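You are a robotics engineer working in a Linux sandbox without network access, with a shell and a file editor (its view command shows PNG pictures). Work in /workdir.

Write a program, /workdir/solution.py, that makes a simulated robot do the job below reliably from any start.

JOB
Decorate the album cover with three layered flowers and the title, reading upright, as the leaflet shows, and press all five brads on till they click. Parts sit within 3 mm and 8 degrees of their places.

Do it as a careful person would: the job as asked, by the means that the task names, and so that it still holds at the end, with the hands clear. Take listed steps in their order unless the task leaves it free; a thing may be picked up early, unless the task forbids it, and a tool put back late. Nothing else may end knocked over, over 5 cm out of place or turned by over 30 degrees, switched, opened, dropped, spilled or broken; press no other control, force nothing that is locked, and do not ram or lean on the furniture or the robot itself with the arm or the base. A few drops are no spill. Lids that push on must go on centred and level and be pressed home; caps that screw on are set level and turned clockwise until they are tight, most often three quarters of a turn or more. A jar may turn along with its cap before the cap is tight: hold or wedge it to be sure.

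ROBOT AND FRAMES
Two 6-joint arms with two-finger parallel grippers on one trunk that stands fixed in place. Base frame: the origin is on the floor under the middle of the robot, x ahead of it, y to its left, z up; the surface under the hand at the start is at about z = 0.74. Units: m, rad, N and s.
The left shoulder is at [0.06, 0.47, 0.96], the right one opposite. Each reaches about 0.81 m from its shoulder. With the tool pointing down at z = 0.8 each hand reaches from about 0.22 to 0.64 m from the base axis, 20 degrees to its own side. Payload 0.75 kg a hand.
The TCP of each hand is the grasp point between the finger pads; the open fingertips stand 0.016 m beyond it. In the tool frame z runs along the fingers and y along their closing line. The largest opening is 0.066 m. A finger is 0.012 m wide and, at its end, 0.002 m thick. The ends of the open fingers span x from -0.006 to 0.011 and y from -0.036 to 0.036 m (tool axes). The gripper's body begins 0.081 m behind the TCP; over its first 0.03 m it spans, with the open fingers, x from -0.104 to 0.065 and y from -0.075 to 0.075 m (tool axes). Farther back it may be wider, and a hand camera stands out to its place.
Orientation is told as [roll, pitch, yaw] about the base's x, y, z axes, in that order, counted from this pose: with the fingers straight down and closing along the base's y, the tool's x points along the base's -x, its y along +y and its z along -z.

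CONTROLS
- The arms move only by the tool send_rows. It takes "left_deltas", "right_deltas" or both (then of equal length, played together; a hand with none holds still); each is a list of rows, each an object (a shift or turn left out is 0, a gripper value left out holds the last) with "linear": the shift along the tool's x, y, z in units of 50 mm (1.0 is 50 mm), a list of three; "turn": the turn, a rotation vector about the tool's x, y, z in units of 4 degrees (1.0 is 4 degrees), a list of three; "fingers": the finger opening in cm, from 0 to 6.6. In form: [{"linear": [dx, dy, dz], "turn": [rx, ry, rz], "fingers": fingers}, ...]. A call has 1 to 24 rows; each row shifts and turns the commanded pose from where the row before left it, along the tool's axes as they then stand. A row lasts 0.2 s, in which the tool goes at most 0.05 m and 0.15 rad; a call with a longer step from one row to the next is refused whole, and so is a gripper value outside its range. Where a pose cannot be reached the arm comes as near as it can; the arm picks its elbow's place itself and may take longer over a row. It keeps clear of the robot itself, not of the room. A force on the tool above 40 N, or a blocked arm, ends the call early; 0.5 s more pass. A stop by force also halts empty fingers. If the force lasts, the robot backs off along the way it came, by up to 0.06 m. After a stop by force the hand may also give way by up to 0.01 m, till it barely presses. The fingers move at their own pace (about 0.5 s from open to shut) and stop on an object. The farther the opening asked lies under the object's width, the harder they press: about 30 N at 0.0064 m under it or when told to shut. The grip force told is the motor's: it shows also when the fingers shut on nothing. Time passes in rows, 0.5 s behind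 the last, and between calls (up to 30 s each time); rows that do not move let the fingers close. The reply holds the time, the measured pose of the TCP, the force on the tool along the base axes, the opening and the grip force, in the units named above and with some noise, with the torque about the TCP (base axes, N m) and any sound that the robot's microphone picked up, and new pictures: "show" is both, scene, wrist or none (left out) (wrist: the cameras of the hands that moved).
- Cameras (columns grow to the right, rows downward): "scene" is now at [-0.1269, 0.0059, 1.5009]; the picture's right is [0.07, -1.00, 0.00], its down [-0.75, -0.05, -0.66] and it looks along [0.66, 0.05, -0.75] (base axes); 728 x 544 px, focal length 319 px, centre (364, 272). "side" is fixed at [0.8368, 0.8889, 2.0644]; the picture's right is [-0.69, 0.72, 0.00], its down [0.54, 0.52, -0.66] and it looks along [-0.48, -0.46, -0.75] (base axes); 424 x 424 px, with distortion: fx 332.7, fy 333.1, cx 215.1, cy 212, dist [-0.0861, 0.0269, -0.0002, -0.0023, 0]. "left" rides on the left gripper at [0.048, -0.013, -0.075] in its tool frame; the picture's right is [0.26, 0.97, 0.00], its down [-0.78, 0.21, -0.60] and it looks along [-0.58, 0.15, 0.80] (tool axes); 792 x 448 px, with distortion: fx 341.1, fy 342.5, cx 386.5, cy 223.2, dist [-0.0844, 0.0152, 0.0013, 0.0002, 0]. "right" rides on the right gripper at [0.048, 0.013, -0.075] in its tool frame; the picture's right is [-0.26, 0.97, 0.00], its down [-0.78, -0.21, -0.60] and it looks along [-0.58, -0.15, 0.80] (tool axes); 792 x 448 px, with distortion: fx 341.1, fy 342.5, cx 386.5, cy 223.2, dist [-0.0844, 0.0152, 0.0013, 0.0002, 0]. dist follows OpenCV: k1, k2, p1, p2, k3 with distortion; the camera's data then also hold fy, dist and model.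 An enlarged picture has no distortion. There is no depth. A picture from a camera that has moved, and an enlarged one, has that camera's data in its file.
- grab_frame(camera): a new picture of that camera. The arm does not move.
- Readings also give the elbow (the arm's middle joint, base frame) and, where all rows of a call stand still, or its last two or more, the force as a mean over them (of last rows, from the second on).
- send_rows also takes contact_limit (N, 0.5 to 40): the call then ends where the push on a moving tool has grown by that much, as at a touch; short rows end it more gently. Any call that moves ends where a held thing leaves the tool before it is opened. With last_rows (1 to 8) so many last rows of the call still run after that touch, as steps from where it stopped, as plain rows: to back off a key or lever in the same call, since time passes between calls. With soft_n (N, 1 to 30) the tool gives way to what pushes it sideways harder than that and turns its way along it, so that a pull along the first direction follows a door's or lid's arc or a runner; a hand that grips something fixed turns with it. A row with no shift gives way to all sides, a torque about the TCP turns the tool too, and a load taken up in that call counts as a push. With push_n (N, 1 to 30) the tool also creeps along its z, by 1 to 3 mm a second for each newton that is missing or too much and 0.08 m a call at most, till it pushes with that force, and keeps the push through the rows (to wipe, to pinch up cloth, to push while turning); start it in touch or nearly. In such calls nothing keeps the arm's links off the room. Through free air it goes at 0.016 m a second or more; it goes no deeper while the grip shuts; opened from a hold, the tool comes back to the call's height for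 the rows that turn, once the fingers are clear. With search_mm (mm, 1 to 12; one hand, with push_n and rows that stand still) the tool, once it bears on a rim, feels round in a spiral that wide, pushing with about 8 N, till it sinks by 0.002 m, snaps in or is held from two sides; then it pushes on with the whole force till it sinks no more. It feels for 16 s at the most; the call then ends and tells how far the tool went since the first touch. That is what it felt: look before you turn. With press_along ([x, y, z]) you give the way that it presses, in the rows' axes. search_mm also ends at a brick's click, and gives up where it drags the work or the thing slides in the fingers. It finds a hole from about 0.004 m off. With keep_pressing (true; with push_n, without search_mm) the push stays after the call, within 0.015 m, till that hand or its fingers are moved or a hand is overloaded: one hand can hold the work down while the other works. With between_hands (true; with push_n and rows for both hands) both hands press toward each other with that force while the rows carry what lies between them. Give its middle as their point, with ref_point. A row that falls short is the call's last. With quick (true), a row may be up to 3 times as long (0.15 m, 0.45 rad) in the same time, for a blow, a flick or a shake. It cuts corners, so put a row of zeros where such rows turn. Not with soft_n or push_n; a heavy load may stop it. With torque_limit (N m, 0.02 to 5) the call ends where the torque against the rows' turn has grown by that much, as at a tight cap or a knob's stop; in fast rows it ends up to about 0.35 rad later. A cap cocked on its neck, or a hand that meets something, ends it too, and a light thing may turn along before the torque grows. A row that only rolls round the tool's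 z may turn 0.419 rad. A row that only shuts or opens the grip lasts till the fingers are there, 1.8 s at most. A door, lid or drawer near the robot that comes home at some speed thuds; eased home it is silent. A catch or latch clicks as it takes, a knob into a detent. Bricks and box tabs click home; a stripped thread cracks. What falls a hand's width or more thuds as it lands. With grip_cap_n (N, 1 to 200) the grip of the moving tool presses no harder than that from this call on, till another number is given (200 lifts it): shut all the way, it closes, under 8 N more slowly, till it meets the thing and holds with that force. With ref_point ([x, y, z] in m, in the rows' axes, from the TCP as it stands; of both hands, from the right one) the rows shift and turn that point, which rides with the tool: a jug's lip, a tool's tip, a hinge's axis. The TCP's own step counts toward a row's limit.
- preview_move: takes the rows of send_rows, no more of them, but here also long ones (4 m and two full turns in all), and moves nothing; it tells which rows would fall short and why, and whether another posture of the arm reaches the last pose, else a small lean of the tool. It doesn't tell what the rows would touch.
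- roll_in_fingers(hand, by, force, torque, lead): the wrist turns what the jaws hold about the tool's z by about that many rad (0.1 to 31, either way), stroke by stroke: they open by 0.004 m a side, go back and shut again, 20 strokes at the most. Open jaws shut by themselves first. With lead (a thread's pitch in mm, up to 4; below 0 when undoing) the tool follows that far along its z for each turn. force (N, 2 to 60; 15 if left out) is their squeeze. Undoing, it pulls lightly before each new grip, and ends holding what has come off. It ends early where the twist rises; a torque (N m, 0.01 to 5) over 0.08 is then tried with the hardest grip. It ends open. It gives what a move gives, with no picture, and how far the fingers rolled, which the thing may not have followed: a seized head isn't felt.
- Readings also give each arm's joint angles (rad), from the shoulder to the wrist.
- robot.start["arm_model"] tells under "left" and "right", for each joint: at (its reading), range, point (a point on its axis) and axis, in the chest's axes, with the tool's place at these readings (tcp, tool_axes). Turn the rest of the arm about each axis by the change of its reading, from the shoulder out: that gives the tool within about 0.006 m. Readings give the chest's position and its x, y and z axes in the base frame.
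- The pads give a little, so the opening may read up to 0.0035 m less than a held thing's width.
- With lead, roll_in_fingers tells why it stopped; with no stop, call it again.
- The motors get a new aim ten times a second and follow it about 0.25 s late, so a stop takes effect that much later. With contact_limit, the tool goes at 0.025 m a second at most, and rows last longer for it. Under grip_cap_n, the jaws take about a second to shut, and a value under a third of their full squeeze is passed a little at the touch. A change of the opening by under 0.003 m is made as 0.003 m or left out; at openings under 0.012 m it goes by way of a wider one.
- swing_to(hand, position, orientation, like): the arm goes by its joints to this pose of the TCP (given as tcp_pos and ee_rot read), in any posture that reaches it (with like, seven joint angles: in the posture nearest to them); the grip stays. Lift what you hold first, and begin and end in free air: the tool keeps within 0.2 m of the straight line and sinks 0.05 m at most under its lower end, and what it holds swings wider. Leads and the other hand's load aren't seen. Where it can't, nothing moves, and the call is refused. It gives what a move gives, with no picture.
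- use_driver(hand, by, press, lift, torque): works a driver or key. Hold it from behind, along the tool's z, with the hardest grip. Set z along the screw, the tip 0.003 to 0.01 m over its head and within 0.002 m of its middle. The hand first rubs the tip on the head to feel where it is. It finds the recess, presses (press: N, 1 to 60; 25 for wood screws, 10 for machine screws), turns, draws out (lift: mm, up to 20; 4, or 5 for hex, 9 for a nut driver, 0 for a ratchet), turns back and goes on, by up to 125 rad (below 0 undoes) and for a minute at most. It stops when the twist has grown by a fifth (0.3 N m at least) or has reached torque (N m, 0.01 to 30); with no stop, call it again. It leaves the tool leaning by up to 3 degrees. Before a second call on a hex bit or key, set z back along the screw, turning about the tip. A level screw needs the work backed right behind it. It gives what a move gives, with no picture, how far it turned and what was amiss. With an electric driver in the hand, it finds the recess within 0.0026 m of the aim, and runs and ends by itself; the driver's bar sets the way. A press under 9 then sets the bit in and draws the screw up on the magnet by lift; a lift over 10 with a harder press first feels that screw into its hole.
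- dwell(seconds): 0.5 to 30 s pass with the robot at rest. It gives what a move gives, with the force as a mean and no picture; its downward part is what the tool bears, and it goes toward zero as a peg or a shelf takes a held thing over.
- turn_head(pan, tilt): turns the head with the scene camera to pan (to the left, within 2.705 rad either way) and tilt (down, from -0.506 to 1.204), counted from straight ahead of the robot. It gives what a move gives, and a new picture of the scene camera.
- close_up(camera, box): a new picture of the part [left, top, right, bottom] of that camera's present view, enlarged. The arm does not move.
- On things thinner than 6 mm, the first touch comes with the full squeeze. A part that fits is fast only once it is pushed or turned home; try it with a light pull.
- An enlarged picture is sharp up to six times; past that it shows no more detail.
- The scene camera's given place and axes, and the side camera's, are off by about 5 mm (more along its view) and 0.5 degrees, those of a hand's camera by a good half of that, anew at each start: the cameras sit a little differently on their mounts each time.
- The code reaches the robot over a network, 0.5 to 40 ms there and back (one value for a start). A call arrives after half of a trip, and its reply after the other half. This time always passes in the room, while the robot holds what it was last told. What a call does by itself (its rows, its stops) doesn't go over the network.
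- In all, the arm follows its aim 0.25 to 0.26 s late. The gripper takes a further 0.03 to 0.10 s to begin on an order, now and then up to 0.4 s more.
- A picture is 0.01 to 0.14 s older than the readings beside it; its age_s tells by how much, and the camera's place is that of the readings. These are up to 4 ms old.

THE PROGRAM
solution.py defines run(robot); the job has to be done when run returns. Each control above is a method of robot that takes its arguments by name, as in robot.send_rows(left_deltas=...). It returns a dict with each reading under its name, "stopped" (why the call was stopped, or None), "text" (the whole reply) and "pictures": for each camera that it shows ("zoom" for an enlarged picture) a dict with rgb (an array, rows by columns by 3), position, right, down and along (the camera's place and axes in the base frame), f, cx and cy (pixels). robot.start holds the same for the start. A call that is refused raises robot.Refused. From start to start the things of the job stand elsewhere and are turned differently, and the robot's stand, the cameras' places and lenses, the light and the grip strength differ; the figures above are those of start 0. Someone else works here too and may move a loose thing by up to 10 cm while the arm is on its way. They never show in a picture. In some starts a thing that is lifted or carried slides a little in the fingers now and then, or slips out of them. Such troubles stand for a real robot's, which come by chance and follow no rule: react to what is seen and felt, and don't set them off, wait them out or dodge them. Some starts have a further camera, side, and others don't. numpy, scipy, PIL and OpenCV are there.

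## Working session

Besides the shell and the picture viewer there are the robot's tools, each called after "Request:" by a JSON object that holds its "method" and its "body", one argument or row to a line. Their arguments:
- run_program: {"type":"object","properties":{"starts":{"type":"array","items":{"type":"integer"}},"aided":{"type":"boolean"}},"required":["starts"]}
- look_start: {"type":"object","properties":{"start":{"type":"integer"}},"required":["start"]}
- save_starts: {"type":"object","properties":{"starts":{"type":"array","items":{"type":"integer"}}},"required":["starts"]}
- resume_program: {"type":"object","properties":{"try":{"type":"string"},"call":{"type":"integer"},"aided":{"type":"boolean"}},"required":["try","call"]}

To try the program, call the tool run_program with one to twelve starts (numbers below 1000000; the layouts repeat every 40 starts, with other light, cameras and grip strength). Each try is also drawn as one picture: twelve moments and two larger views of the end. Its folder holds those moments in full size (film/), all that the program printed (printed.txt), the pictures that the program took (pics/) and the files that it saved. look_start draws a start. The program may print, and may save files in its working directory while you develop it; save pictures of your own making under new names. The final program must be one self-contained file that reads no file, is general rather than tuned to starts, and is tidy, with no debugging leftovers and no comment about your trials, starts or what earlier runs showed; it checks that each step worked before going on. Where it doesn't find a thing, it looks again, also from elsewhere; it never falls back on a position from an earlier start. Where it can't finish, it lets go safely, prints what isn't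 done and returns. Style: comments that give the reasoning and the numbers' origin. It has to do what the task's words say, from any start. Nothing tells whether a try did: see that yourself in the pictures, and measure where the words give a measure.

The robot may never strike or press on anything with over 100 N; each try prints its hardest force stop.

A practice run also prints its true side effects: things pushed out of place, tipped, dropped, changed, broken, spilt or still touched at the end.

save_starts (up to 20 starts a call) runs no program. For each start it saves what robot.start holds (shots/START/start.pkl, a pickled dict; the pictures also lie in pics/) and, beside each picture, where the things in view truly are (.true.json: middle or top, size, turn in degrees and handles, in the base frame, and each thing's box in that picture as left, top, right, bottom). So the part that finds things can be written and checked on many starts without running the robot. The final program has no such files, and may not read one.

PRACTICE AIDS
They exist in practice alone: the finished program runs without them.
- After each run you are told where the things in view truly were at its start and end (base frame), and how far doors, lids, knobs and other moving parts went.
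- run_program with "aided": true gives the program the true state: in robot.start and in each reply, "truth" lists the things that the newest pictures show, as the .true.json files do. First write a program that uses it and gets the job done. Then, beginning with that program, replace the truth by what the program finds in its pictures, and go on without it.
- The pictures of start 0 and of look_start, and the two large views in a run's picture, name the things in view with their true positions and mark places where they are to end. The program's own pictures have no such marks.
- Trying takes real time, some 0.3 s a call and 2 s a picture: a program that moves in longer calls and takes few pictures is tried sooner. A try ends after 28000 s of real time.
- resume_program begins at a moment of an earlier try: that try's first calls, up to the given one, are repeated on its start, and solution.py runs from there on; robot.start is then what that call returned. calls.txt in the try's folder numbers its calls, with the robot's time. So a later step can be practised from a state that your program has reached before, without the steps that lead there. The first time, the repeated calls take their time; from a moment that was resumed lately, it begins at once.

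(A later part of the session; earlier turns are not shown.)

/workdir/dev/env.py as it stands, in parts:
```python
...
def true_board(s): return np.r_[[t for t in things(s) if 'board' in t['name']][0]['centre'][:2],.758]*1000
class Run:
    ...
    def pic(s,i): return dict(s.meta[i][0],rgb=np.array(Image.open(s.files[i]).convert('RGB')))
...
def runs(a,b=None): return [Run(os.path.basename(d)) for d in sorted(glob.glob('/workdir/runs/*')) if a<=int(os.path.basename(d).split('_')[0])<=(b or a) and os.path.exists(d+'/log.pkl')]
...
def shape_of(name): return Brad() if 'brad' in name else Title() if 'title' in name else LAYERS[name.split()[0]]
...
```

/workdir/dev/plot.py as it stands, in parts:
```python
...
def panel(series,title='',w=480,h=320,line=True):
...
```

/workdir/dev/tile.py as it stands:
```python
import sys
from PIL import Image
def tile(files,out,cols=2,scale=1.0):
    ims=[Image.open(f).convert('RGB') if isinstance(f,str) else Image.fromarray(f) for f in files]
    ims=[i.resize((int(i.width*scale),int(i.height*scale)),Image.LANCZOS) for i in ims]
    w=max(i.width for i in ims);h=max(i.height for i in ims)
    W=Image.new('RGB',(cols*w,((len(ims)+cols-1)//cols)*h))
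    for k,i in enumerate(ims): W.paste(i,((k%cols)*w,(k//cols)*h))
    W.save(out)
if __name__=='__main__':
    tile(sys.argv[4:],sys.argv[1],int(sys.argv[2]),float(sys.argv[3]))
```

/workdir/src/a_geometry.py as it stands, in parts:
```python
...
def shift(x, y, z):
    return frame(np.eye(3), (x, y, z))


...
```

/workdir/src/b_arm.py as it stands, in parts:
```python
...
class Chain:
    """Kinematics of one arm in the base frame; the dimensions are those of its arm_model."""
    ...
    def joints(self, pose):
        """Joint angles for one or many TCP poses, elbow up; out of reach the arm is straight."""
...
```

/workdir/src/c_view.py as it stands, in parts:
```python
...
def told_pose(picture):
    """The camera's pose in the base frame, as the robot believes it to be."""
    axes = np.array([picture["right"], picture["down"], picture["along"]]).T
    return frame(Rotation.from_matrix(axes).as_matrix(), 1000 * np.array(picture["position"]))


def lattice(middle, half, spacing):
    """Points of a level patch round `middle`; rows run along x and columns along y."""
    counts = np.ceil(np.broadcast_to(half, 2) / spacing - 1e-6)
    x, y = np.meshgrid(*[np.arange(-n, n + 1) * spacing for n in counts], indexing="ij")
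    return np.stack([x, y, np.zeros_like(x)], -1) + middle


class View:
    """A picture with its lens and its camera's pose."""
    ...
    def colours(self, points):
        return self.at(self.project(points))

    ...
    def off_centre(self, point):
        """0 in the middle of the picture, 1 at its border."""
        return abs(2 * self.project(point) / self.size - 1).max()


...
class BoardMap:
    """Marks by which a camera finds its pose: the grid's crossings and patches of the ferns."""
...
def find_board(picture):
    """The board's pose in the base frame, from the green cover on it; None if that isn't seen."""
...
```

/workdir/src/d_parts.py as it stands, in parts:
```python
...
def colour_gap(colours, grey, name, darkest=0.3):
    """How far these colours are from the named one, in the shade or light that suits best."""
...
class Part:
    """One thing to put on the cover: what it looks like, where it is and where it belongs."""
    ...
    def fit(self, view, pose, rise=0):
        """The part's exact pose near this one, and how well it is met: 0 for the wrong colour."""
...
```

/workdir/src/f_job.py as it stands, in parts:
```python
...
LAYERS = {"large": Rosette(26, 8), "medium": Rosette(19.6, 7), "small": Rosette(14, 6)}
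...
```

```bash
cd /workdir && python dev/tl.py 012_start12 143 171 -f | cut -c1-170; python dev/tl.py 012_start12 196 215 -f | cut -c1-170; python - <<'E'
import sys; sys.path.insert(0,'dev')
from env import *
r=Run('012_start12')
for d in r['follow']:
    if d['call'] in (150,205): print(d['q'])
r=Run('012_start19')
for d in r['follow']:
    if d['call'] in (35,55): print(d['q'],d['goal'])
m=r['move'][1]; B=r['survey'][0]['B']; print(B,true_board(19)); print(Chain('left').joints(B@m['put']@inv(shift(-2,0,16))))
print(r['call'][54]['reply']['text'])
E
```

```text
143 held  pic 40 pose[-15.7  59.2  48.8   0.7] quality 0.80 free z50.5 q0.82 change [-0.  0.  0.  0. -0.  0.] width 36.90 off[-0.8  1.2 38.3] TRUE[-16.  59.  49.] 1.0 t0
144 line 4 [-17.9  61.4  22.4] step [  0  30   2  -3 -31   2] miss [ 0  5  9 -3  5  7] lag [ -2  -9 -13  -3  -5  -4] w 36.9
145 held  pic 41 pose[-16.5  61.2  25.3   0.7] quality 0.73 free z27.4 q0.74 change [-0.  0. -0. -0.  0.  0.] width 36.90 off[-1.6  3.2 14.8] TRUE[-16.  61.  26.] 1.0 t1
146 settle 1 [-16.8  57.4  23. ] step [  6   0   0 -19 -17   5] miss [ 1 -1  7 -2 -2  5] lag [  1 -25 -16  -4   2  -3] w 36.9
147 settle 1 [-15.4  55.9  26.6] step [ -8   0 -13  24   5 -20] miss [-2  1 -9  6  4 -4] lag [ -3 -27 -11  -3   3  -5] w 36.9
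148 settle 1 [-16.3  56.9  25.5] step [ -6   0   0  17   0 -12] miss [ 2 -3  6 -5 -1  4] lag [ -7 -23 -14   6   4 -12] w 36.9
149 settle 1 [-16.1  57.8  22.6] step [-3  0  0  6 -4 -4] miss [ 0  1  6  0 -3  3] lag [ -5 -27 -14   3   3 -12] w 36.9
150 settle 1 [-16.9  58.2  20.5] step [  8   0   0 -25   1  13] miss [ 0  1 12  1 -7  6] lag [  2 -27 -20  -6  11  -5] w 36.9
151 settle 1 [-16.4  58.8  21. ] step [  1   0 -14  -1   8  -6] miss [-1  0 14 -2 -6  2] lag [  1 -26 -30  -3  11 -13] w 36.9
152 settle 1 [-16.   57.4  22.4] step [  1   0 -13   2   6  -2] miss [-1 -1  9  0 -8  0] lag [  1 -26 -31   3  15 -10] w 36.9
153 settle 1 [-16.5  58.1  20.9] step [  8   0   0 -24   3  17] miss [-1  1 10  1 -6  0] lag [  3 -27 -22  -6  13  -2] w 36.9
154 settle 1 [-16.1  57.9  22. ] step [ -6   0 -20  23  11 -17] miss [-1  2  6 -2 -3  2] lag [ -4 -28 -32   4  10 -13] w 36.9
155 settle 1 [-15.   55.8  27.2] step [ 0  0 -9  1  6 -2] miss [-1 -2 -3  1  0  3] lag [  1 -24 -25   2   7 -13] w 36.9
156 settle 1 [-15.9  57.5  22.5] step [ -7   0   0  23   0 -18] miss [-1 -2 12  1 -9 -2] lag [ -4 -25 -25   2  14  -9] w 36.9
157 settle 1 [-16.1  58.3  21.5] step [  9   0   0 -26   3  20] miss [-1  1  8  1 -4 -2] lag [  4 -27 -21  -7  11   0] w 36.9
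158 settle 1 [-16.7  57.7  21.7] step [  1   0 -10  -1   6   0] miss [ 0 -1 12 -2 -7  6] lag [  2 -26 -38  -2  14 -10] w 36.9
159 settle 1 [-16.2  56.   25.8] step [ -1   0 -10   2   6  -6] miss [ 0  0 -5  3  3 -2] lag [ -3 -27 -25   0   4  -8] w 36.9
160 settle 1 [-16.   57.2  22.9] step [-4  0  0  9  0 -7] miss [ 0 -1  9 -2 -7  5] lag [ -5 -25 -23   4   9 -14] w 36.9
161 settle 1 [-16.2  57.5  23.3] step [  6   0   0 -20   2  10] miss [ 0  0  5  1 -2  0] lag [  3 -26 -18  -7   8  -1] w 36.9
162 settle 1 [-16.3  57.1  22.9] step [  4   0   0 -14   0   9] miss [-1  2  1  4 -1  1] lag [  4 -28 -14 -10   4  -2] w 36.9
163 settle 1 [-16.4  55.4  25.7] step [ -6   0 -12  19   7 -18] miss [ 3  0 -1 -4 -1  0] lag [ -7 -26 -27   6   8 -10] w 36.9
164 settle 1 [-16.3  58.5  20.2] step [-5  0  0  8  1 -2] miss [-1  1 13  2 -8  2] lag [ -4 -27 -26   2  15 -13] w 36.9
165 settle 1 [-16.7  57.8  22.7] step [  3   0 -13  -7   9   1] miss [ 0 -4 15 -2 -8  5] lag [  3 -22 -42  -4  15  -8] w 36.9
166 settle 1 [-16.8  57.1  20.2] step [  6   0   0 -20  -1  11] miss [  2   0  15  -4 -14  10] lag [  1 -26 -30  -2  15 -11] w 36.9
167 settle 1 [-16.6  57.3  20.9] step [ -8   0 -23  26  17 -26] miss [ -1  -1  16   1 -13   5] lag [ -4 -25 -46   2  20 -15] w 36.9
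168 settle 1 [-15.9  56.3  21.7] step [  1   0 -12  -2  11  -3] miss [-1  3  3  2 -9  0] lag [  2 -29 -33  -6  16 -11] w 36.9
169 settle 1 [-15.5  56.8  25.2] step [  1   0 -10  -1  14  -2] miss [ 0 -1  1 -2 -1  1] lag [  1 -25 -31  -3   8 -12] w 36.9
170 sink 4 [-16.7  58.4  18.8] step [ 0 15  0  0  0  0] miss [ 0 -7  5  0 -3  0] lag [ -2   2 -20   0   7  -7] w 36.9
170 sunk  above[-14.   57.3  27.9  -0.1] pose[-15.2  58.8  21.5  -0.2] tip 24.50 off[-0.3  0.7 11. ]
171 held  pic 42 pose[-15.2  58.8  21.2  -0.8] quality 0.82 free z22.3 q0.84 change [ 0. -0.  0.  0. -0. -0.] width 36.90 off[-0.2  0.7 10.7] TRUE[-15.  59.  21.] 0.0 t0
196 travel 8 [86.4 40.3 45. ] step [ 507  503 -970 -368  362  745] miss [ 0 -6 21 -1 -8 -2] lag [  2   2 -34  -1  15   2] w 26.3
197 held  pic 47 pose[90.6 43.7 49.6  9.1] quality 0.87 free z50.7 q0.91 change [-0.2 -0.3 -0.   0.   0.   0.2] width 26.30 off[ 0.3 -1.4 34.1] TRUE[90. 44. 49.] 4.0 t0
198 line 4 [87.1 40.6 25.1] step [ 26  15  36 -92 -67 222] miss [ -8  -2   9  29   3 -58] lag [ 11  -2  -5 -31  -8  58] w 26.3
199 held  pic 48 pose[88.7 42.8 28.3  2.4] quality 0.85 free z29.6 q0.89 change [ 0.  0.  0. -0. -0.  0.] width 26.30 off[-1.6 -2.3 12.8] TRUE[88. 43. 28.] -3.0 t1
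200 settle 1 [88.4 40.7 23.6] step [  9   0   8 -31 -30  64] miss [ -9  -1   0  26  13 -55] lag [ 12 -25   4 -28 -19  55] w 26.3
201 settle 1 [89.7 42.3 23.6] step [ 12   0   0 -38 -14  66] miss [-10   1   1  34   0 -66] lag [ 16 -27  -6 -40 -11  72] w 26.3
202 settle 1 [87.3 45.9 24.6] step [ 0  0  0  8 -1 30] miss [ -2  -2   3  26  -3 -34] lag [  5 -24  -7 -22  -8  45] w 26.3
203 settle 1 [86.8 43.2 22.9] step [  9   0   0 -53   1  58] miss [ -8   1   1  40   8 -60] lag [ 17 -27  -5 -46  -1  71] w 26.3
204 settle 1 [86.4 43.4 22.7] step [  5   0   0 -29  -9  51] miss [ -3  -1   4  22   5 -45] lag [ 12 -25  -8 -28 -15  55] w 26.3
205 settle 1 [87.3 45.7 23.6] step [  3   0   0 -21  -9  44] miss [ -2   1  -2  25   0 -42] lag [ 11 -27  -3 -31 -11  52] w 26.3
206 settle 1 [86.6 44.  21.6] step [  5   0  -3 -39   5  54] miss [ -7  -1  10  39  -6 -62] lag [ 16 -25 -23 -45  10  72] w 26.3
207 settle 1 [86.1 44.  23.9] step [  6   0  -8 -39   3  62] miss [ -6   0  -2  38  12 -59] lag [ 15 -26 -15 -44  -6  70] w 26.3
208 settle 1 [87.8 43.9 23. ] step [  9   0   0 -52 -10  71] miss [ -9  -1   7  44  -6 -69] lag [ 18 -25 -13 -50  -5  80] w 26.3
209 settle 1 [87.9 43.8 23.1] step [  5   0  -3 -30   2  57] miss [ -6   0   3  30  -1 -58] lag [ 15 -26 -19 -36   3  68] w 26.3
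210 settle 1 [87.8 43.9 23.2] step [  6   0  -3 -30   1  58] miss [ -5   1   1  30   1 -57] lag [ 14 -27 -19 -36   0  68] w 26.3
211 settle 1 [87.9 44.1 23.5] step [  5   0  -3 -30   0  57] miss [ -6   0   3  31  -1 -58] lag [ 15 -26 -21 -37   0  69] w 26.3
212 settle 1 [88.1 44.3 23.8] step [ 0  0  0 -8 -2 38] miss [ -2   0   0  17   0 -37] lag [  5 -26  -8 -23  -9  47] w 26.3
213 settle 1 [88.  43.8 23. ] step [  6   0   0 -31  -1  49] miss [ -4   0   1  21   0 -42] lag [ 13 -26  -9 -27  -7  52] w 26.3
214 settle 1 [87.3 44.2 23. ] step [  6   0  -3 -31   2  50] miss [ -5   0   3  32   0 -59] lag [ 14 -26 -22 -38   2  69] w 26.3
215 settle 1 [87.6 44.7 24.5] step [  5   0  -3 -32   0  59] miss [ -5   0  -1  34   3 -59] lag [ 14 -26 -19 -40  -5  70] w 26.3
[ 1.05  1.15  0.61 -0.48  1.3  -1.67]
[0.72 1.04 0.82 0.06 0.86 3.06]
[0.66 0.96 0.96 0.44 0.94 2.06] [0.66 0.96 0.96 0.44 0.94 2.06]
[0.68 1.2  0.45 0.64 1.08 2.05] [0.72 1.35 0.2  0.59 1.15 2.19]
[[  1.   0.   0. 402.]
 [  0.   1.   0.  -6.]
 [  0.   0.   1. 758.]
 [  0.   0.   0.   1.]] [415. -20. 758.]
[0.73 1.19 0.67 0.67 0.88 1.97]
time_s: 85.6
left_tcp_pos: [0.5244, -0.0399, 0.8387]
left_ee_rot: [0.012, 0.73, 1.566]
left_force: [-10.7, 8.9, 3.2]
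left_wrist_torque: [0.01, 0.03, -0.05]
left_width: 0.0487
left_gripper_force: 9.4
left_joint angles: [0.677, 1.206, 0.0, 0.445, 0.642, 1.089, 2.049]
left_elbow: [0.2951, 0.2811, 1.0111]
left hand out of reach, approached as far as the arm can: row 14 (row 14: joint 2 at its end (1 is at the shoulder); short by 0.01 m and 0.0 rad)
right_tcp_pos: [0.3267, -0.4431, 0.951]
right_ee_rot: [-0.094, 0.152, 2.689]
right_force: [-0.3, 0.5, 0.2]
right_wrist_torque: [-0.01, -0.01, 0.0]
right_width: 0.0661
right_gripper_force: 0.1
right_joint angles: [0.099, -0.342, 0.0, 2.307, 0.002, 0.998, -2.599]
right_elbow: [0.016, -0.4738, 1.263]
left joints allow a turn about the tool's z of: [5.061, -0.873]
chest position: [-0.0, -0.0001, 0.96]
chest axes: [[1.0, 0.0, 0.0], [0.0, 1.0, 0.0], [0.0, 0.0, 1.0]]
head pan, tilt: [-0.262, 1.031]
```

```bash
cd /workdir && cat > dev/t9.py <<'E'
from env import *
# colours of all parts in scene zooms and wrist views relative to grey
PL={f'{n} {c}':(x,y,14.5) for n,y,cs in(('large',265,'white red yellow'),('medium',175,'pink orange brown'),('small',-250,'white teal yellow')) for x,c in zip((80,-10,-100),cs.split())}
ims=[]
for r in runs(12):
    m=r['survey'][0]; sv=[View(r.pic(i),m['pose']) for i in m['pics']]; bm=BoardMap(sv); print(r.start,'grey',sv[0].grey)
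    for n,p in PL.items():
        v=min(sv,key=lambda v:v.off_centre(np.array(p))); sh=shape_of(n); c=v.colours(sh.skin+p); part=Part(n,sh,n.split()[1],None,0)
        print('  ',n,np.median(c,0),np.median(c,0)/v.grey,np.median(colour_gap(c,v.grey,n.split()[1])).round(3),round(part.fit(v,shift(*p))[1],2))
    if r.start==1: ims.append(r.pic(8)['rgb'])
    if r.start==9: ims.append(r.pic(1)['rgb'])
tile(ims,'view/a.png',2)
E
python dev/t9.py
```

```text
1 grey [146.49 142.19 124.  ]
   large white [247.17 232.77 207.02] [1.69 1.64 1.67] 0.009 0.66
   large red [186.73  52.03  41.83] [1.27 0.37 0.34] 0.015 0.7
   large yellow [243.36 193.2   21.08] [1.66 1.36 0.17] 0.021 0.75
   medium pink [243.19 163.29 164.02] [1.66 1.15 1.32] 0.015 0.7
   medium orange [241.66 123.88  33.21] [1.65 0.87 0.27] 0.015 0.75
   medium brown [172.08 112.06  60.01] [1.17 0.79 0.48] 0.011 0.76
   small white [248.39 234.15 208.39] [1.7  1.65 1.68] 0.006 0.72
   small teal [ 54.2  118.01 106.36] [0.37 0.83 0.86] 0.011 0.76
   small yellow [229.42 178.38  11.08] [1.57 1.25 0.09] 0.031 0.79
12 grey [145.51 129.09 105.79]
   large white [254.63 221.   183.28] [1.75 1.71 1.73] 0.011 0.67
   large red [189.12  46.88  34.9 ] [1.3  0.36 0.33] 0.011 0.74
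   large yellow [252.91 180.84  11.54] [1.74 1.4  0.11] 0.022 0.72
   medium pink [251.3  152.34 145.17] [1.73 1.18 1.37] 0.003 0.73
   medium orange [248.83 113.52  27.19] [1.71 0.88 0.26] 0.012 0.75
   medium brown [174.86 103.08  52.23] [1.2  0.8  0.49] 0.008 0.75
   small white [252.15 217.72 179.67] [1.73 1.69 1.7 ] 0.011 0.71
   small teal [ 52.69 107.43  90.98] [0.36 0.83 0.86] 0.01 0.76
   small yellow [236.21 166.29   6.15] [1.62 1.29 0.06] 0.05 0.77
19 grey [147.3  147.23 133.13]
   large white [240.97 233.68 213.32] [1.64 1.59 1.6 ] 0.011 0.66
   large red [188.19  53.93  45.33] [1.28 0.37 0.34] 0.013 0.73
   large yellow [244.04 201.83  34.7 ] [1.66 1.37 0.26] 0.058 0.73
   medium pink [237.48 163.22 169.45] [1.61 1.11 1.27] 0.006 0.73
   medium orange [233.33 121.29  33.63] [1.58 0.82 0.25] 0.012 0.76
   medium brown [173.08 116.03  65.67] [1.18 0.79 0.49] 0.012 0.74
   small white [248.22 242.01 222.08] [1.69 1.64 1.67] 0.007 0.71
   small teal [ 51.12 118.12 110.65] [0.35 0.8  0.83] 0.011 0.81
   small yellow [233.4  189.11  16.  ] [1.58 1.28 0.12] 0.019 0.78
9 grey [150.2  143.71 126.01]
   large white [233.27 229.95 212.84] [1.55 1.6  1.69] 0.024 0.66
   large red [193.    53.88  41.94] [1.28 0.37 0.33] 0.018 0.73
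   large yellow [231.89 197.36  58.82] [1.54 1.37 0.47] 0.132 0.0
   medium pink [232.64 169.72 170.92] [1.55 1.18 1.36] 0.026 0.74
   medium orange [232.4  130.42  51.63] [1.55 0.91 0.41] 0.063 0.75
   medium brown [177.95 115.62  60.6 ] [1.18 0.8  0.48] 0.014 0.78
   small white [232.1  226.18 207.02] [1.55 1.57 1.64] 0.02 0.72
   small teal [ 54.59 121.1  108.5 ] [0.36 0.84 0.86] 0.016 0.79
   small yellow [231.86 197.91  57.52] [1.54 1.38 0.46] 0.128 0.0
```

View /workdir/view/a.png

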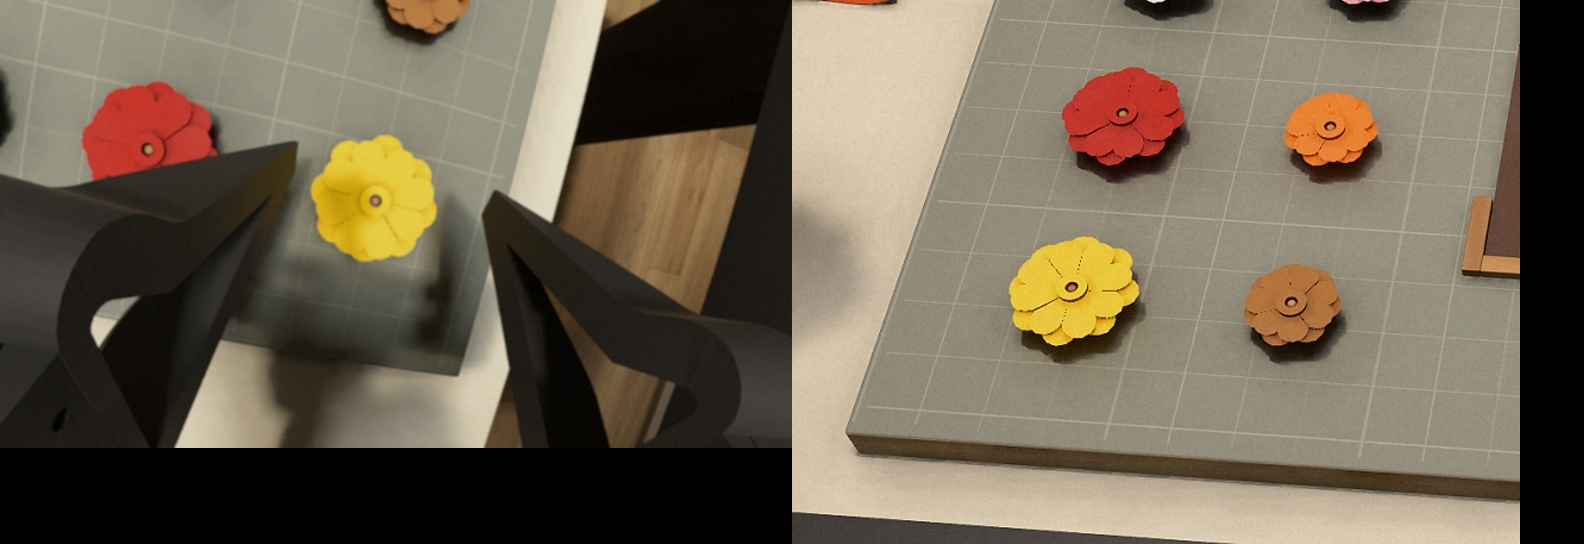

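```bash
cd /workdir && cat > dev/t9.py <<'E'
from env import *
PL={f'{n} {c}':(x,y,14.5) for n,y,cs in(('large',265,'white red yellow'),('medium',175,'pink orange brown'),('small',-250,'white teal yellow')) for x,c in zip((80,-10,-100),cs.split())}
D={}
for s in sorted(int(os.path.basename(d)) for d in glob.glob('shots/*')):
    st=pickle.load(open(f'shots/{s}/start.pkl','rb')); tb=true_board(s)
    for cam in('scene',):
        T=json.load(open(glob.glob(f'shots/{s}/pics/*{cam}*.true.json')[0]))['things']; im=st['pictures'][cam]['rgb'].astype(float)
        B=find_board(st['pictures'][cam]); v=View(st['pictures'][cam],inv(B)@told_pose(st['pictures'][cam]))
        g=v.colours(np.array([(x,y,0.) for x in(-130,-55,35,120) for y in(-300,-200,-140,130,220,310)])); g=g[g.sum(1).argsort()]; g=np.median(g[8:],0)
        row={}
        for t in T:
            if 'rosette' not in t['name']: continue
            n=min(PL,key=lambda n:norm(np.array(t['centre'])*1000-tb-PL[n])); l,tp,rr,b=t['box']; cx,cy=(l+rr)/2,(tp+b)/2; w=(rr-l)*.25; h=(b-tp)*.25
            c=np.median(im[int(cy-h):int(cy+h)+1,int(cx-w):int(cx+w)+1].reshape(-1,3),0); row[n]=c/g; D.setdefault(n,[]).append(c/g)
        print(s,g.round(),*[row.get(n,np.zeros(3)) for n in('large white','large yellow','medium orange','medium brown','medium pink')])
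E
python dev/t9.py
```

```text
0 [205. 196. 166.] [1.25 1.3  1.53] [1.25 1.22 0.16] [1.24 0.79 0.26] [0.63 0.42 0.25] [1.25 1.08 1.23]
1 [171. 166. 144.] [1.49 1.5  1.63] [1.48 1.26 0.35] [1.48 0.88 0.42] [1.03 0.69 0.43] [1.14 0.89 1.01]
2 [173. 168. 146.] [1.48 1.52 1.64] [1.48 1.33 0.44] [1.44 0.78 0.29] [1.01 0.67 0.41] [1.47 1.13 1.3 ]
3 [148. 144. 121.] [0.14 0.11 0.07] [1.58 1.28 0.12] [1.58 0.85 0.29] [1.05 0.71 0.44] [1.5  1.01 1.18]Traceback (most recent call last):
  File "/workdir/dev/t9.py", line 13, in <module>
    n=min(PL,key=lambda n:norm(np.array(t['centre'])*1000-tb-PL[n])); l,tp,rr,b=t['box']; cx,cy=(l+rr)/2,(tp+b)/2; w=(rr-l)*.25; h=(b-tp)*.25
                                                                                ~^^^^^^^
KeyError: 'box'
```

```bash
cd /workdir && sed -i "s/if 'rosette' not in t\['name'\]: continue/if 'rosette' not in t['name'] or 'box' not in t: continue/" dev/t9.py && python dev/t9.py
```

```text
0 [205. 196. 166.] [1.25 1.3  1.53] [1.25 1.22 0.16] [1.24 0.79 0.26] [0.63 0.42 0.25] [1.25 1.08 1.23]
1 [171. 166. 144.] [1.49 1.5  1.63] [1.48 1.26 0.35] [1.48 0.88 0.42] [1.03 0.69 0.43] [1.14 0.89 1.01]
2 [173. 168. 146.] [1.48 1.52 1.64] [1.48 1.33 0.44] [1.44 0.78 0.29] [1.01 0.67 0.41] [1.47 1.13 1.3 ]
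3 [148. 144. 121.] [0.14 0.11 0.07] [1.58 1.28 0.12] [1.58 0.85 0.29] [1.05 0.71 0.44] [1.5  1.01 1.18]
4 [143. 130. 107.] [0. 0. 0.] [1.65 1.35 0.15] [1.59 0.85 0.32] [1.11 0.75 0.48] [1.51 1.08 1.26]
5 [159. 153. 129.] [1.6  1.63 1.69] [1.6  1.35 0.22] [1.54 0.81 0.27] [1.08 0.72 0.44] [1.59 1.16 1.33]
6 [160. 161. 145.] [1.59 1.58 1.63] [1.56 1.28 0.23] [1.46 0.77 0.26] [0.91 0.59 0.35] [1.57 1.13 1.29]
7 [150. 149. 130.] [1.69 1.64 1.69] [1.62 1.3  0.15] [1.63 0.87 0.31] [1.06 0.7  0.44] [1.67 1.17 1.35]
8 [178. 169. 142.] [1.44 1.5  1.67] [1.44 1.27 0.42] [1.43 0.82 0.37] [0.95 0.63 0.37] [1.44 1.17 1.34]
9 [169. 162. 141.] [1.39 1.44 1.61] [1.38 1.25 0.46] [0.89 0.41 0.1 ] [0.85 0.58 0.37] [1.31 0.93 1.07]
10 [179. 168. 144.] [1.43 1.47 1.55] [1.34 1.07 0.16] [1.05 0.52 0.15] [0.83 0.56 0.35] [1.36 0.95 1.08]
11 [162. 155. 133.] [1.51 1.56 1.71] [1.48 1.24 0.31] [1.46 0.82 0.32] [0.84 0.55 0.32] [1.49 1.11 1.25]
12 [163. 145. 118.] [1.56 1.73 1.83] [1.51 1.19 0.07] [1.52 0.8  0.26] [0.51 0.32 0.16] [1.56 1.17 1.36]
13 [197. 186. 161.] [1.3  1.37 1.56] [1.3  1.28 0.62] [1.3  0.87 0.46] [1.06 0.73 0.44] [1.3  1.17 1.33]
14 [163. 159. 140.] [1.56 1.57 1.6 ] [1.38 1.08 0.06] [1.18 0.58 0.15] [0.75 0.51 0.32] [1.51 1.04 1.19]
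15 [147. 141. 115.] [1.73 1.75 1.85] [1.4  1.09 0.05] [1.25 0.65 0.22] [0.6  0.39 0.23] [1.66 1.16 1.37]
16 [173. 176. 156.] [1.47 1.45 1.62] [1.45 1.16 0.13] [1.47 0.82 0.3 ] [0.87 0.57 0.33] [1.47 1.17 1.33]
17 [146. 144. 123.] [0.23 0.21 0.15] [1.45 1.15 0.09] [1.45 0.75 0.24] [0.81 0.52 0.31] [1.57 1.1  1.27]
18 [145. 142. 121.] [1.53 1.59 1.71] [1.53 1.32 0.4 ] [1.48 0.83 0.35] [0.99 0.65 0.39] [1.52 1.15 1.3 ]
19 [152. 151. 136.] [1.61 1.58 1.61] [1.46 1.15 0.12] [1.37 0.7  0.23] [0.69 0.46 0.28] [1.55 1.07 1.22]
20 [190. 184. 153.] [1.34 1.37 1.51] [1.24 0.99 0.11] [0.89 0.45 0.14] [0.87 0.59 0.38] [1.32 0.97 1.11]
21 [122. 127. 116.] [1.79 1.72 1.74] [1.5  1.16 0.1 ] [1.58 0.79 0.28] [0.74 0.47 0.28] [1.77 1.22 1.4 ]
22 [169. 163. 140.] [1.51 1.55 1.62] [1.51 1.36 0.47] [1.5  0.9  0.42] [1.12 0.76 0.48] [0. 0. 0.]
23 [157. 146. 122.] [1.61 1.66 1.75] [1.52 1.22 0.13] [1.49 0.78 0.25] [0.82 0.52 0.3 ] [1.61 1.2  1.38]
24 [200. 198. 175.] [1.27 1.29 1.45] [1.27 1.29 0.72] [1.27 0.91 0.55] [1.1  0.77 0.47] [1.27 1.19 1.37]
25 [158. 160. 142.] [1.55 1.56 1.7 ] [1.46 1.18 0.17] [1.41 0.75 0.26] [0.7  0.46 0.28] [1.52 1.12 1.27]
26 [148. 143. 120.] [1.67 1.67 1.75] [1.55 1.24 0.09] [1.53 0.81 0.26] [0.84 0.54 0.31] [1.62 1.16 1.34]
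27 [172. 166. 139.] [1.48 1.52 1.67] [1.46 1.27 0.39] [1.45 0.81 0.33] [0.73 0.5  0.31] [1.48 1.1  1.26]
28 [149. 144. 133.] [0. 0. 0.] [1.69 1.38 0.2 ] [1.66 0.88 0.31] [1.07 0.7  0.44] [1.68 1.16 1.33]
29 [151. 147. 125.] [1.67 1.64 1.73] [1.56 1.25 0.12] [1.59 0.87 0.35] [0.95 0.62 0.39] [1.63 1.14 1.34]
30 [185. 178. 157.] [1.38 1.44 1.61] [1.38 1.27 0.32] [1.37 0.84 0.36] [0.87 0.58 0.37] [1.38 1.17 1.34]
31 [161. 150. 130.] [1.56 1.61 1.71] [1.54 1.34 0.42] [1.48 0.8  0.3 ] [0.91 0.59 0.35] [1.55 1.19 1.38]
32 [164. 152. 127.] [1.56 1.6  1.7 ] [1.54 1.31 0.32] [1.51 0.84 0.34] [1.07 0.72 0.45] [1.55 1.16 1.35]
33 [147. 143. 121.] [1.7  1.66 1.72] [1.52 1.19 0.08] [1.42 0.73 0.24] [0.6  0.4  0.24] [1.64 1.14 1.32]
34 [146. 140. 117.] [1.61 1.62 1.71] [1.41 1.11 0.07] [1.42 0.74 0.22] [0.75 0.48 0.28] [1.57 1.13 1.31]
35 [152. 149. 126.] [1.55 1.57 1.7 ] [1.43 1.14 0.1 ] [1.42 0.73 0.24] [0.78 0.52 0.31] [1.55 1.18 1.36]
36 [152. 148. 132.] [1.68 1.69 1.75] [1.57 1.25 0.14] [1.57 0.82 0.26] [0.93 0.59 0.36] [1.66 1.18 1.35]
37 [124. 123. 112.] [1.82 1.77 1.79] [1.53 1.19 0.12] [1.39 0.68 0.22] [0.77 0.52 0.32] [1.64 1.11 1.28]
38 [156. 150. 132.] [1.59 1.59 1.66] [1.48 1.19 0.13] [1.5  0.81 0.28] [0.79 0.5  0.3 ] [1.57 1.13 1.29]
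39 [147. 140. 117.] [0.68 0.66 0.65] [1.5  1.19 0.09] [1.26 0.64 0.22] [0.52 0.32 0.17] [1.66 1.21 1.42]
```

```bash
cd /workdir && cat dev/plot.py dev/tile.py; cat > dev/t9.py <<'E'
from env import *
PL={f'{n} {c}':(x,y,14.5) for n,y,cs in(('large',265,'white red yellow'),('medium',175,'pink orange brown'),('small',-250,'white teal yellow')) for x,c in zip((80,-10,-100),cs.split())}
ims={}
for r in runs(10,11):
    for d in r['look']:
        for n,p in PL.items():
            if norm(d['pose'][:2,3]-p[:2])<32 and d['width']>60 and len(ims.get(n,[]))<2:
                v=View(r.pic(d['pic']),d['pose']); R=shape_of(n).radius*1.15; im=v.colours(lattice(p,R,R/130))[::-1,::-1]; im=np.uint8(np.clip(im*230/np.percentile(im,98),0,255)).copy()
                cv2.putText(im,f'{r.start} {n}',(3,12),0,.42,(0,0,255)); ims.setdefault(n,[]).append(im)
tile([i for n in PL for i in ims.get(n,[])],'view/a.png',6)
E
python dev/t9.py
```

```text
import numpy as np, cv2
COL=[(200,0,0),(0,140,0),(0,0,220),(180,120,0),(150,0,150),(0,150,150),(90,90,90)]
def panel(series,title='',w=480,h=320,line=True):
    im=np.full((h,w,3),255,np.uint8)
    X=np.concatenate([np.asarray(s[0],float) for s in series]);Y=np.concatenate([np.asarray(s[1],float) for s in series])
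    x0,x1,y0,y1=np.nanmin(X),np.nanmax(X),np.nanmin(Y),np.nanmax(Y)
    if y1==y0:y1+=1
    if x1==x0:x1+=1
    f=lambda x,y:(int(40+(x-x0)/(x1-x0)*(w-50)),int(h-22-(y-y0)/(y1-y0)*(h-42)))
    def ticks(a,b):
        s=10**np.floor(np.log10((b-a)/2)); s*= 1 if (b-a)/s<8 else 2 if (b-a)/s<15 else 5
        return np.arange(np.ceil(a/s),np.floor(b/s)+1)*s
    for t in ticks(x0,x1): cv2.line(im,f(t,y0),f(t,y1),(225,)*3); cv2.putText(im,f'{t:g}',(f(t,y0)[0]-8,h-6),0,0.35,(0,0,0))
    for t in ticks(y0,y1): cv2.line(im,f(x0,t),f(x1,t),(225,)*3); cv2.putText(im,f'{t:.4g}',(2,f(x0,t)[1]+3),0,0.35,(0,0,0))
    for k,s in enumerate(series):
        P=[f(x,y) for x,y in zip(*s[:2]) if np.isfinite(y)]
        for a,b in zip(P,P[1:]):
            if line: cv2.line(im,a,b,COL[k%7],1,cv2.LINE_AA)
        for a in P: cv2.circle(im,a,2,COL[k%7],-1)
    cv2.putText(im,title,(45,14),0,0.45,(0,0,0)); return im
import sys
from PIL import Image
def tile(files,out,cols=2,scale=1.0):
    ims=[Image.open(f).convert('RGB') if isinstance(f,str) else Image.fromarray(f) for f in files]
    ims=[i.resize((int(i.width*scale),int(i.height*scale)),Image.LANCZOS) for i in ims]
    w=max(i.width for i in ims);h=max(i.height for i in ims)
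    W=Image.new('RGB',(cols*w,((len(ims)+cols-1)//cols)*h))
    for k,i in enumerate(ims): W.paste(i,((k%cols)*w,(k//cols)*h))
    W.save(out)
if __name__=='__main__':
    tile(sys.argv[4:],sys.argv[1],int(sys.argv[2]),float(sys.argv[3]))
```

View /workdir/view/a.png

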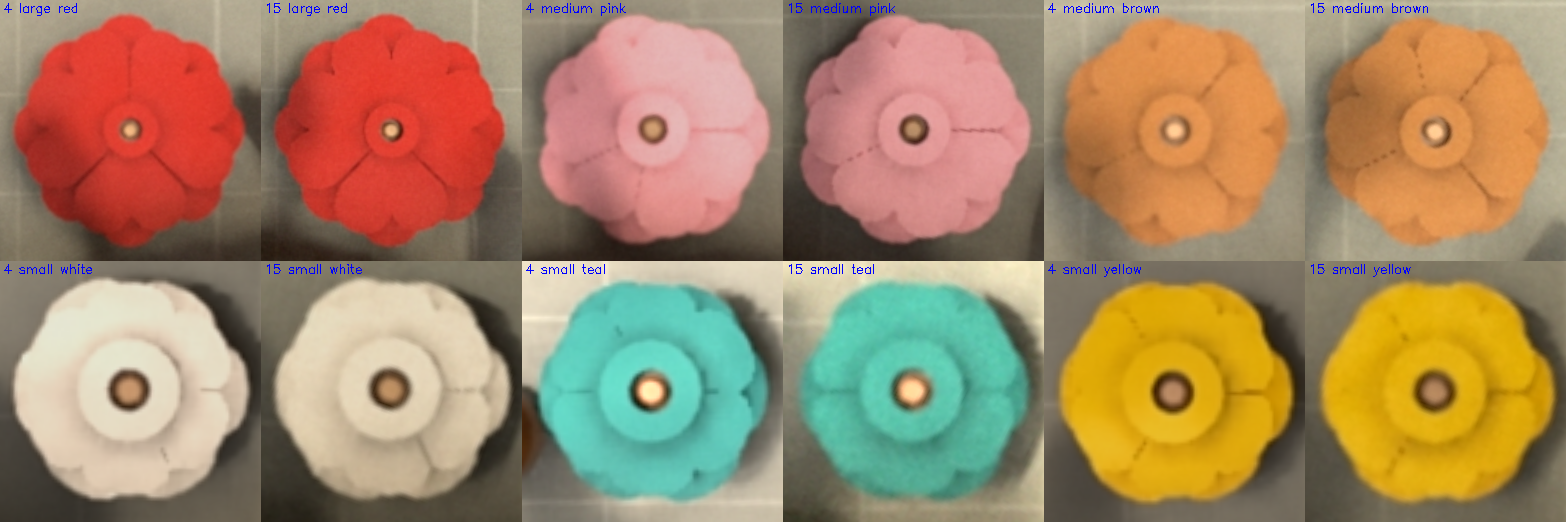

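```bash
cd /workdir && cat > dev/t9.py <<'E'
from env import *
PL={f'{n} {c}':(x,y,14.5) for n,y,cs in(('large',265,'white red yellow'),('medium',175,'pink orange brown'),('small',-250,'white teal yellow')) for x,c in zip((80,-10,-100),cs.split())}
O={}
th=np.arange(360)*np.pi/180
for r in runs(10,11):
    for d in r['look']:
        for n,p in PL.items():
            if norm(d['pose'][:2,3]-p[:2])<32 and d['width']>60 and 'white' not in n:
                v=View(r.pic(d['pic']),d['pose']); R=shape_of(n).radius; rr=np.linspace(.8,1.12,129)*R
                pts=np.stack([np.outer(np.cos(th),rr),np.outer(np.sin(th),rr),np.zeros((360,129))],-1)+p; c=v.colours(pts); g=norm(gaussian_filter1d(c,3,axis=1,order=1),axis=-1)
                O.setdefault(n.split()[0],[]).append(rr[g.argmax(1)])
ims=[]
for k,o in O.items():
    m=np.median(o,0); F=np.fft.rfft(np.roll(m,90))/180; sh=LAYERS[k]
    print(k,len(o),m.mean(),[(i,round(F[i].real,2),round(F[i].imag,2)) for i in range(1,40) if abs(F[i])>.1])
    ims.append(panel([(np.arange(360),m),(np.degrees(np.arctan2(sh.petals[:,1],sh.petals[:,0]))%360,norm(sh.petals[:,:2],axis=1))],k,1200,250))
tile(ims,'view/a.png',1)
E
python dev/t9.py
```

```text
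medium 14 19.30484305555556 [(4, np.float64(0.01), np.float64(-0.12)), (7, np.float64(0.79), np.float64(0.01)), (21, np.float64(-0.14), np.float64(-0.01))]
large 7 25.240222222222222 [(1, np.float64(-0.19), np.float64(0.09)), (4, np.float64(0.22), np.float64(0.0)), (5, np.float64(-0.24), np.float64(-0.02)), (6, np.float64(-0.14), np.float64(-0.03)), (8, np.float64(1.03), np.float64(-0.07)), (10, np.float64(-0.1), np.float64(0.06)), (16, np.float64(0.25), np.float64(-0.02)), (24, np.float64(-0.23), np.float64(0.03))]
small 14 13.795881944444444 [(1, np.float64(0.1), np.float64(-0.01)), (6, np.float64(0.55), np.float64(0.03)), (12, np.float64(-0.13), np.float64(-0.02))]
```

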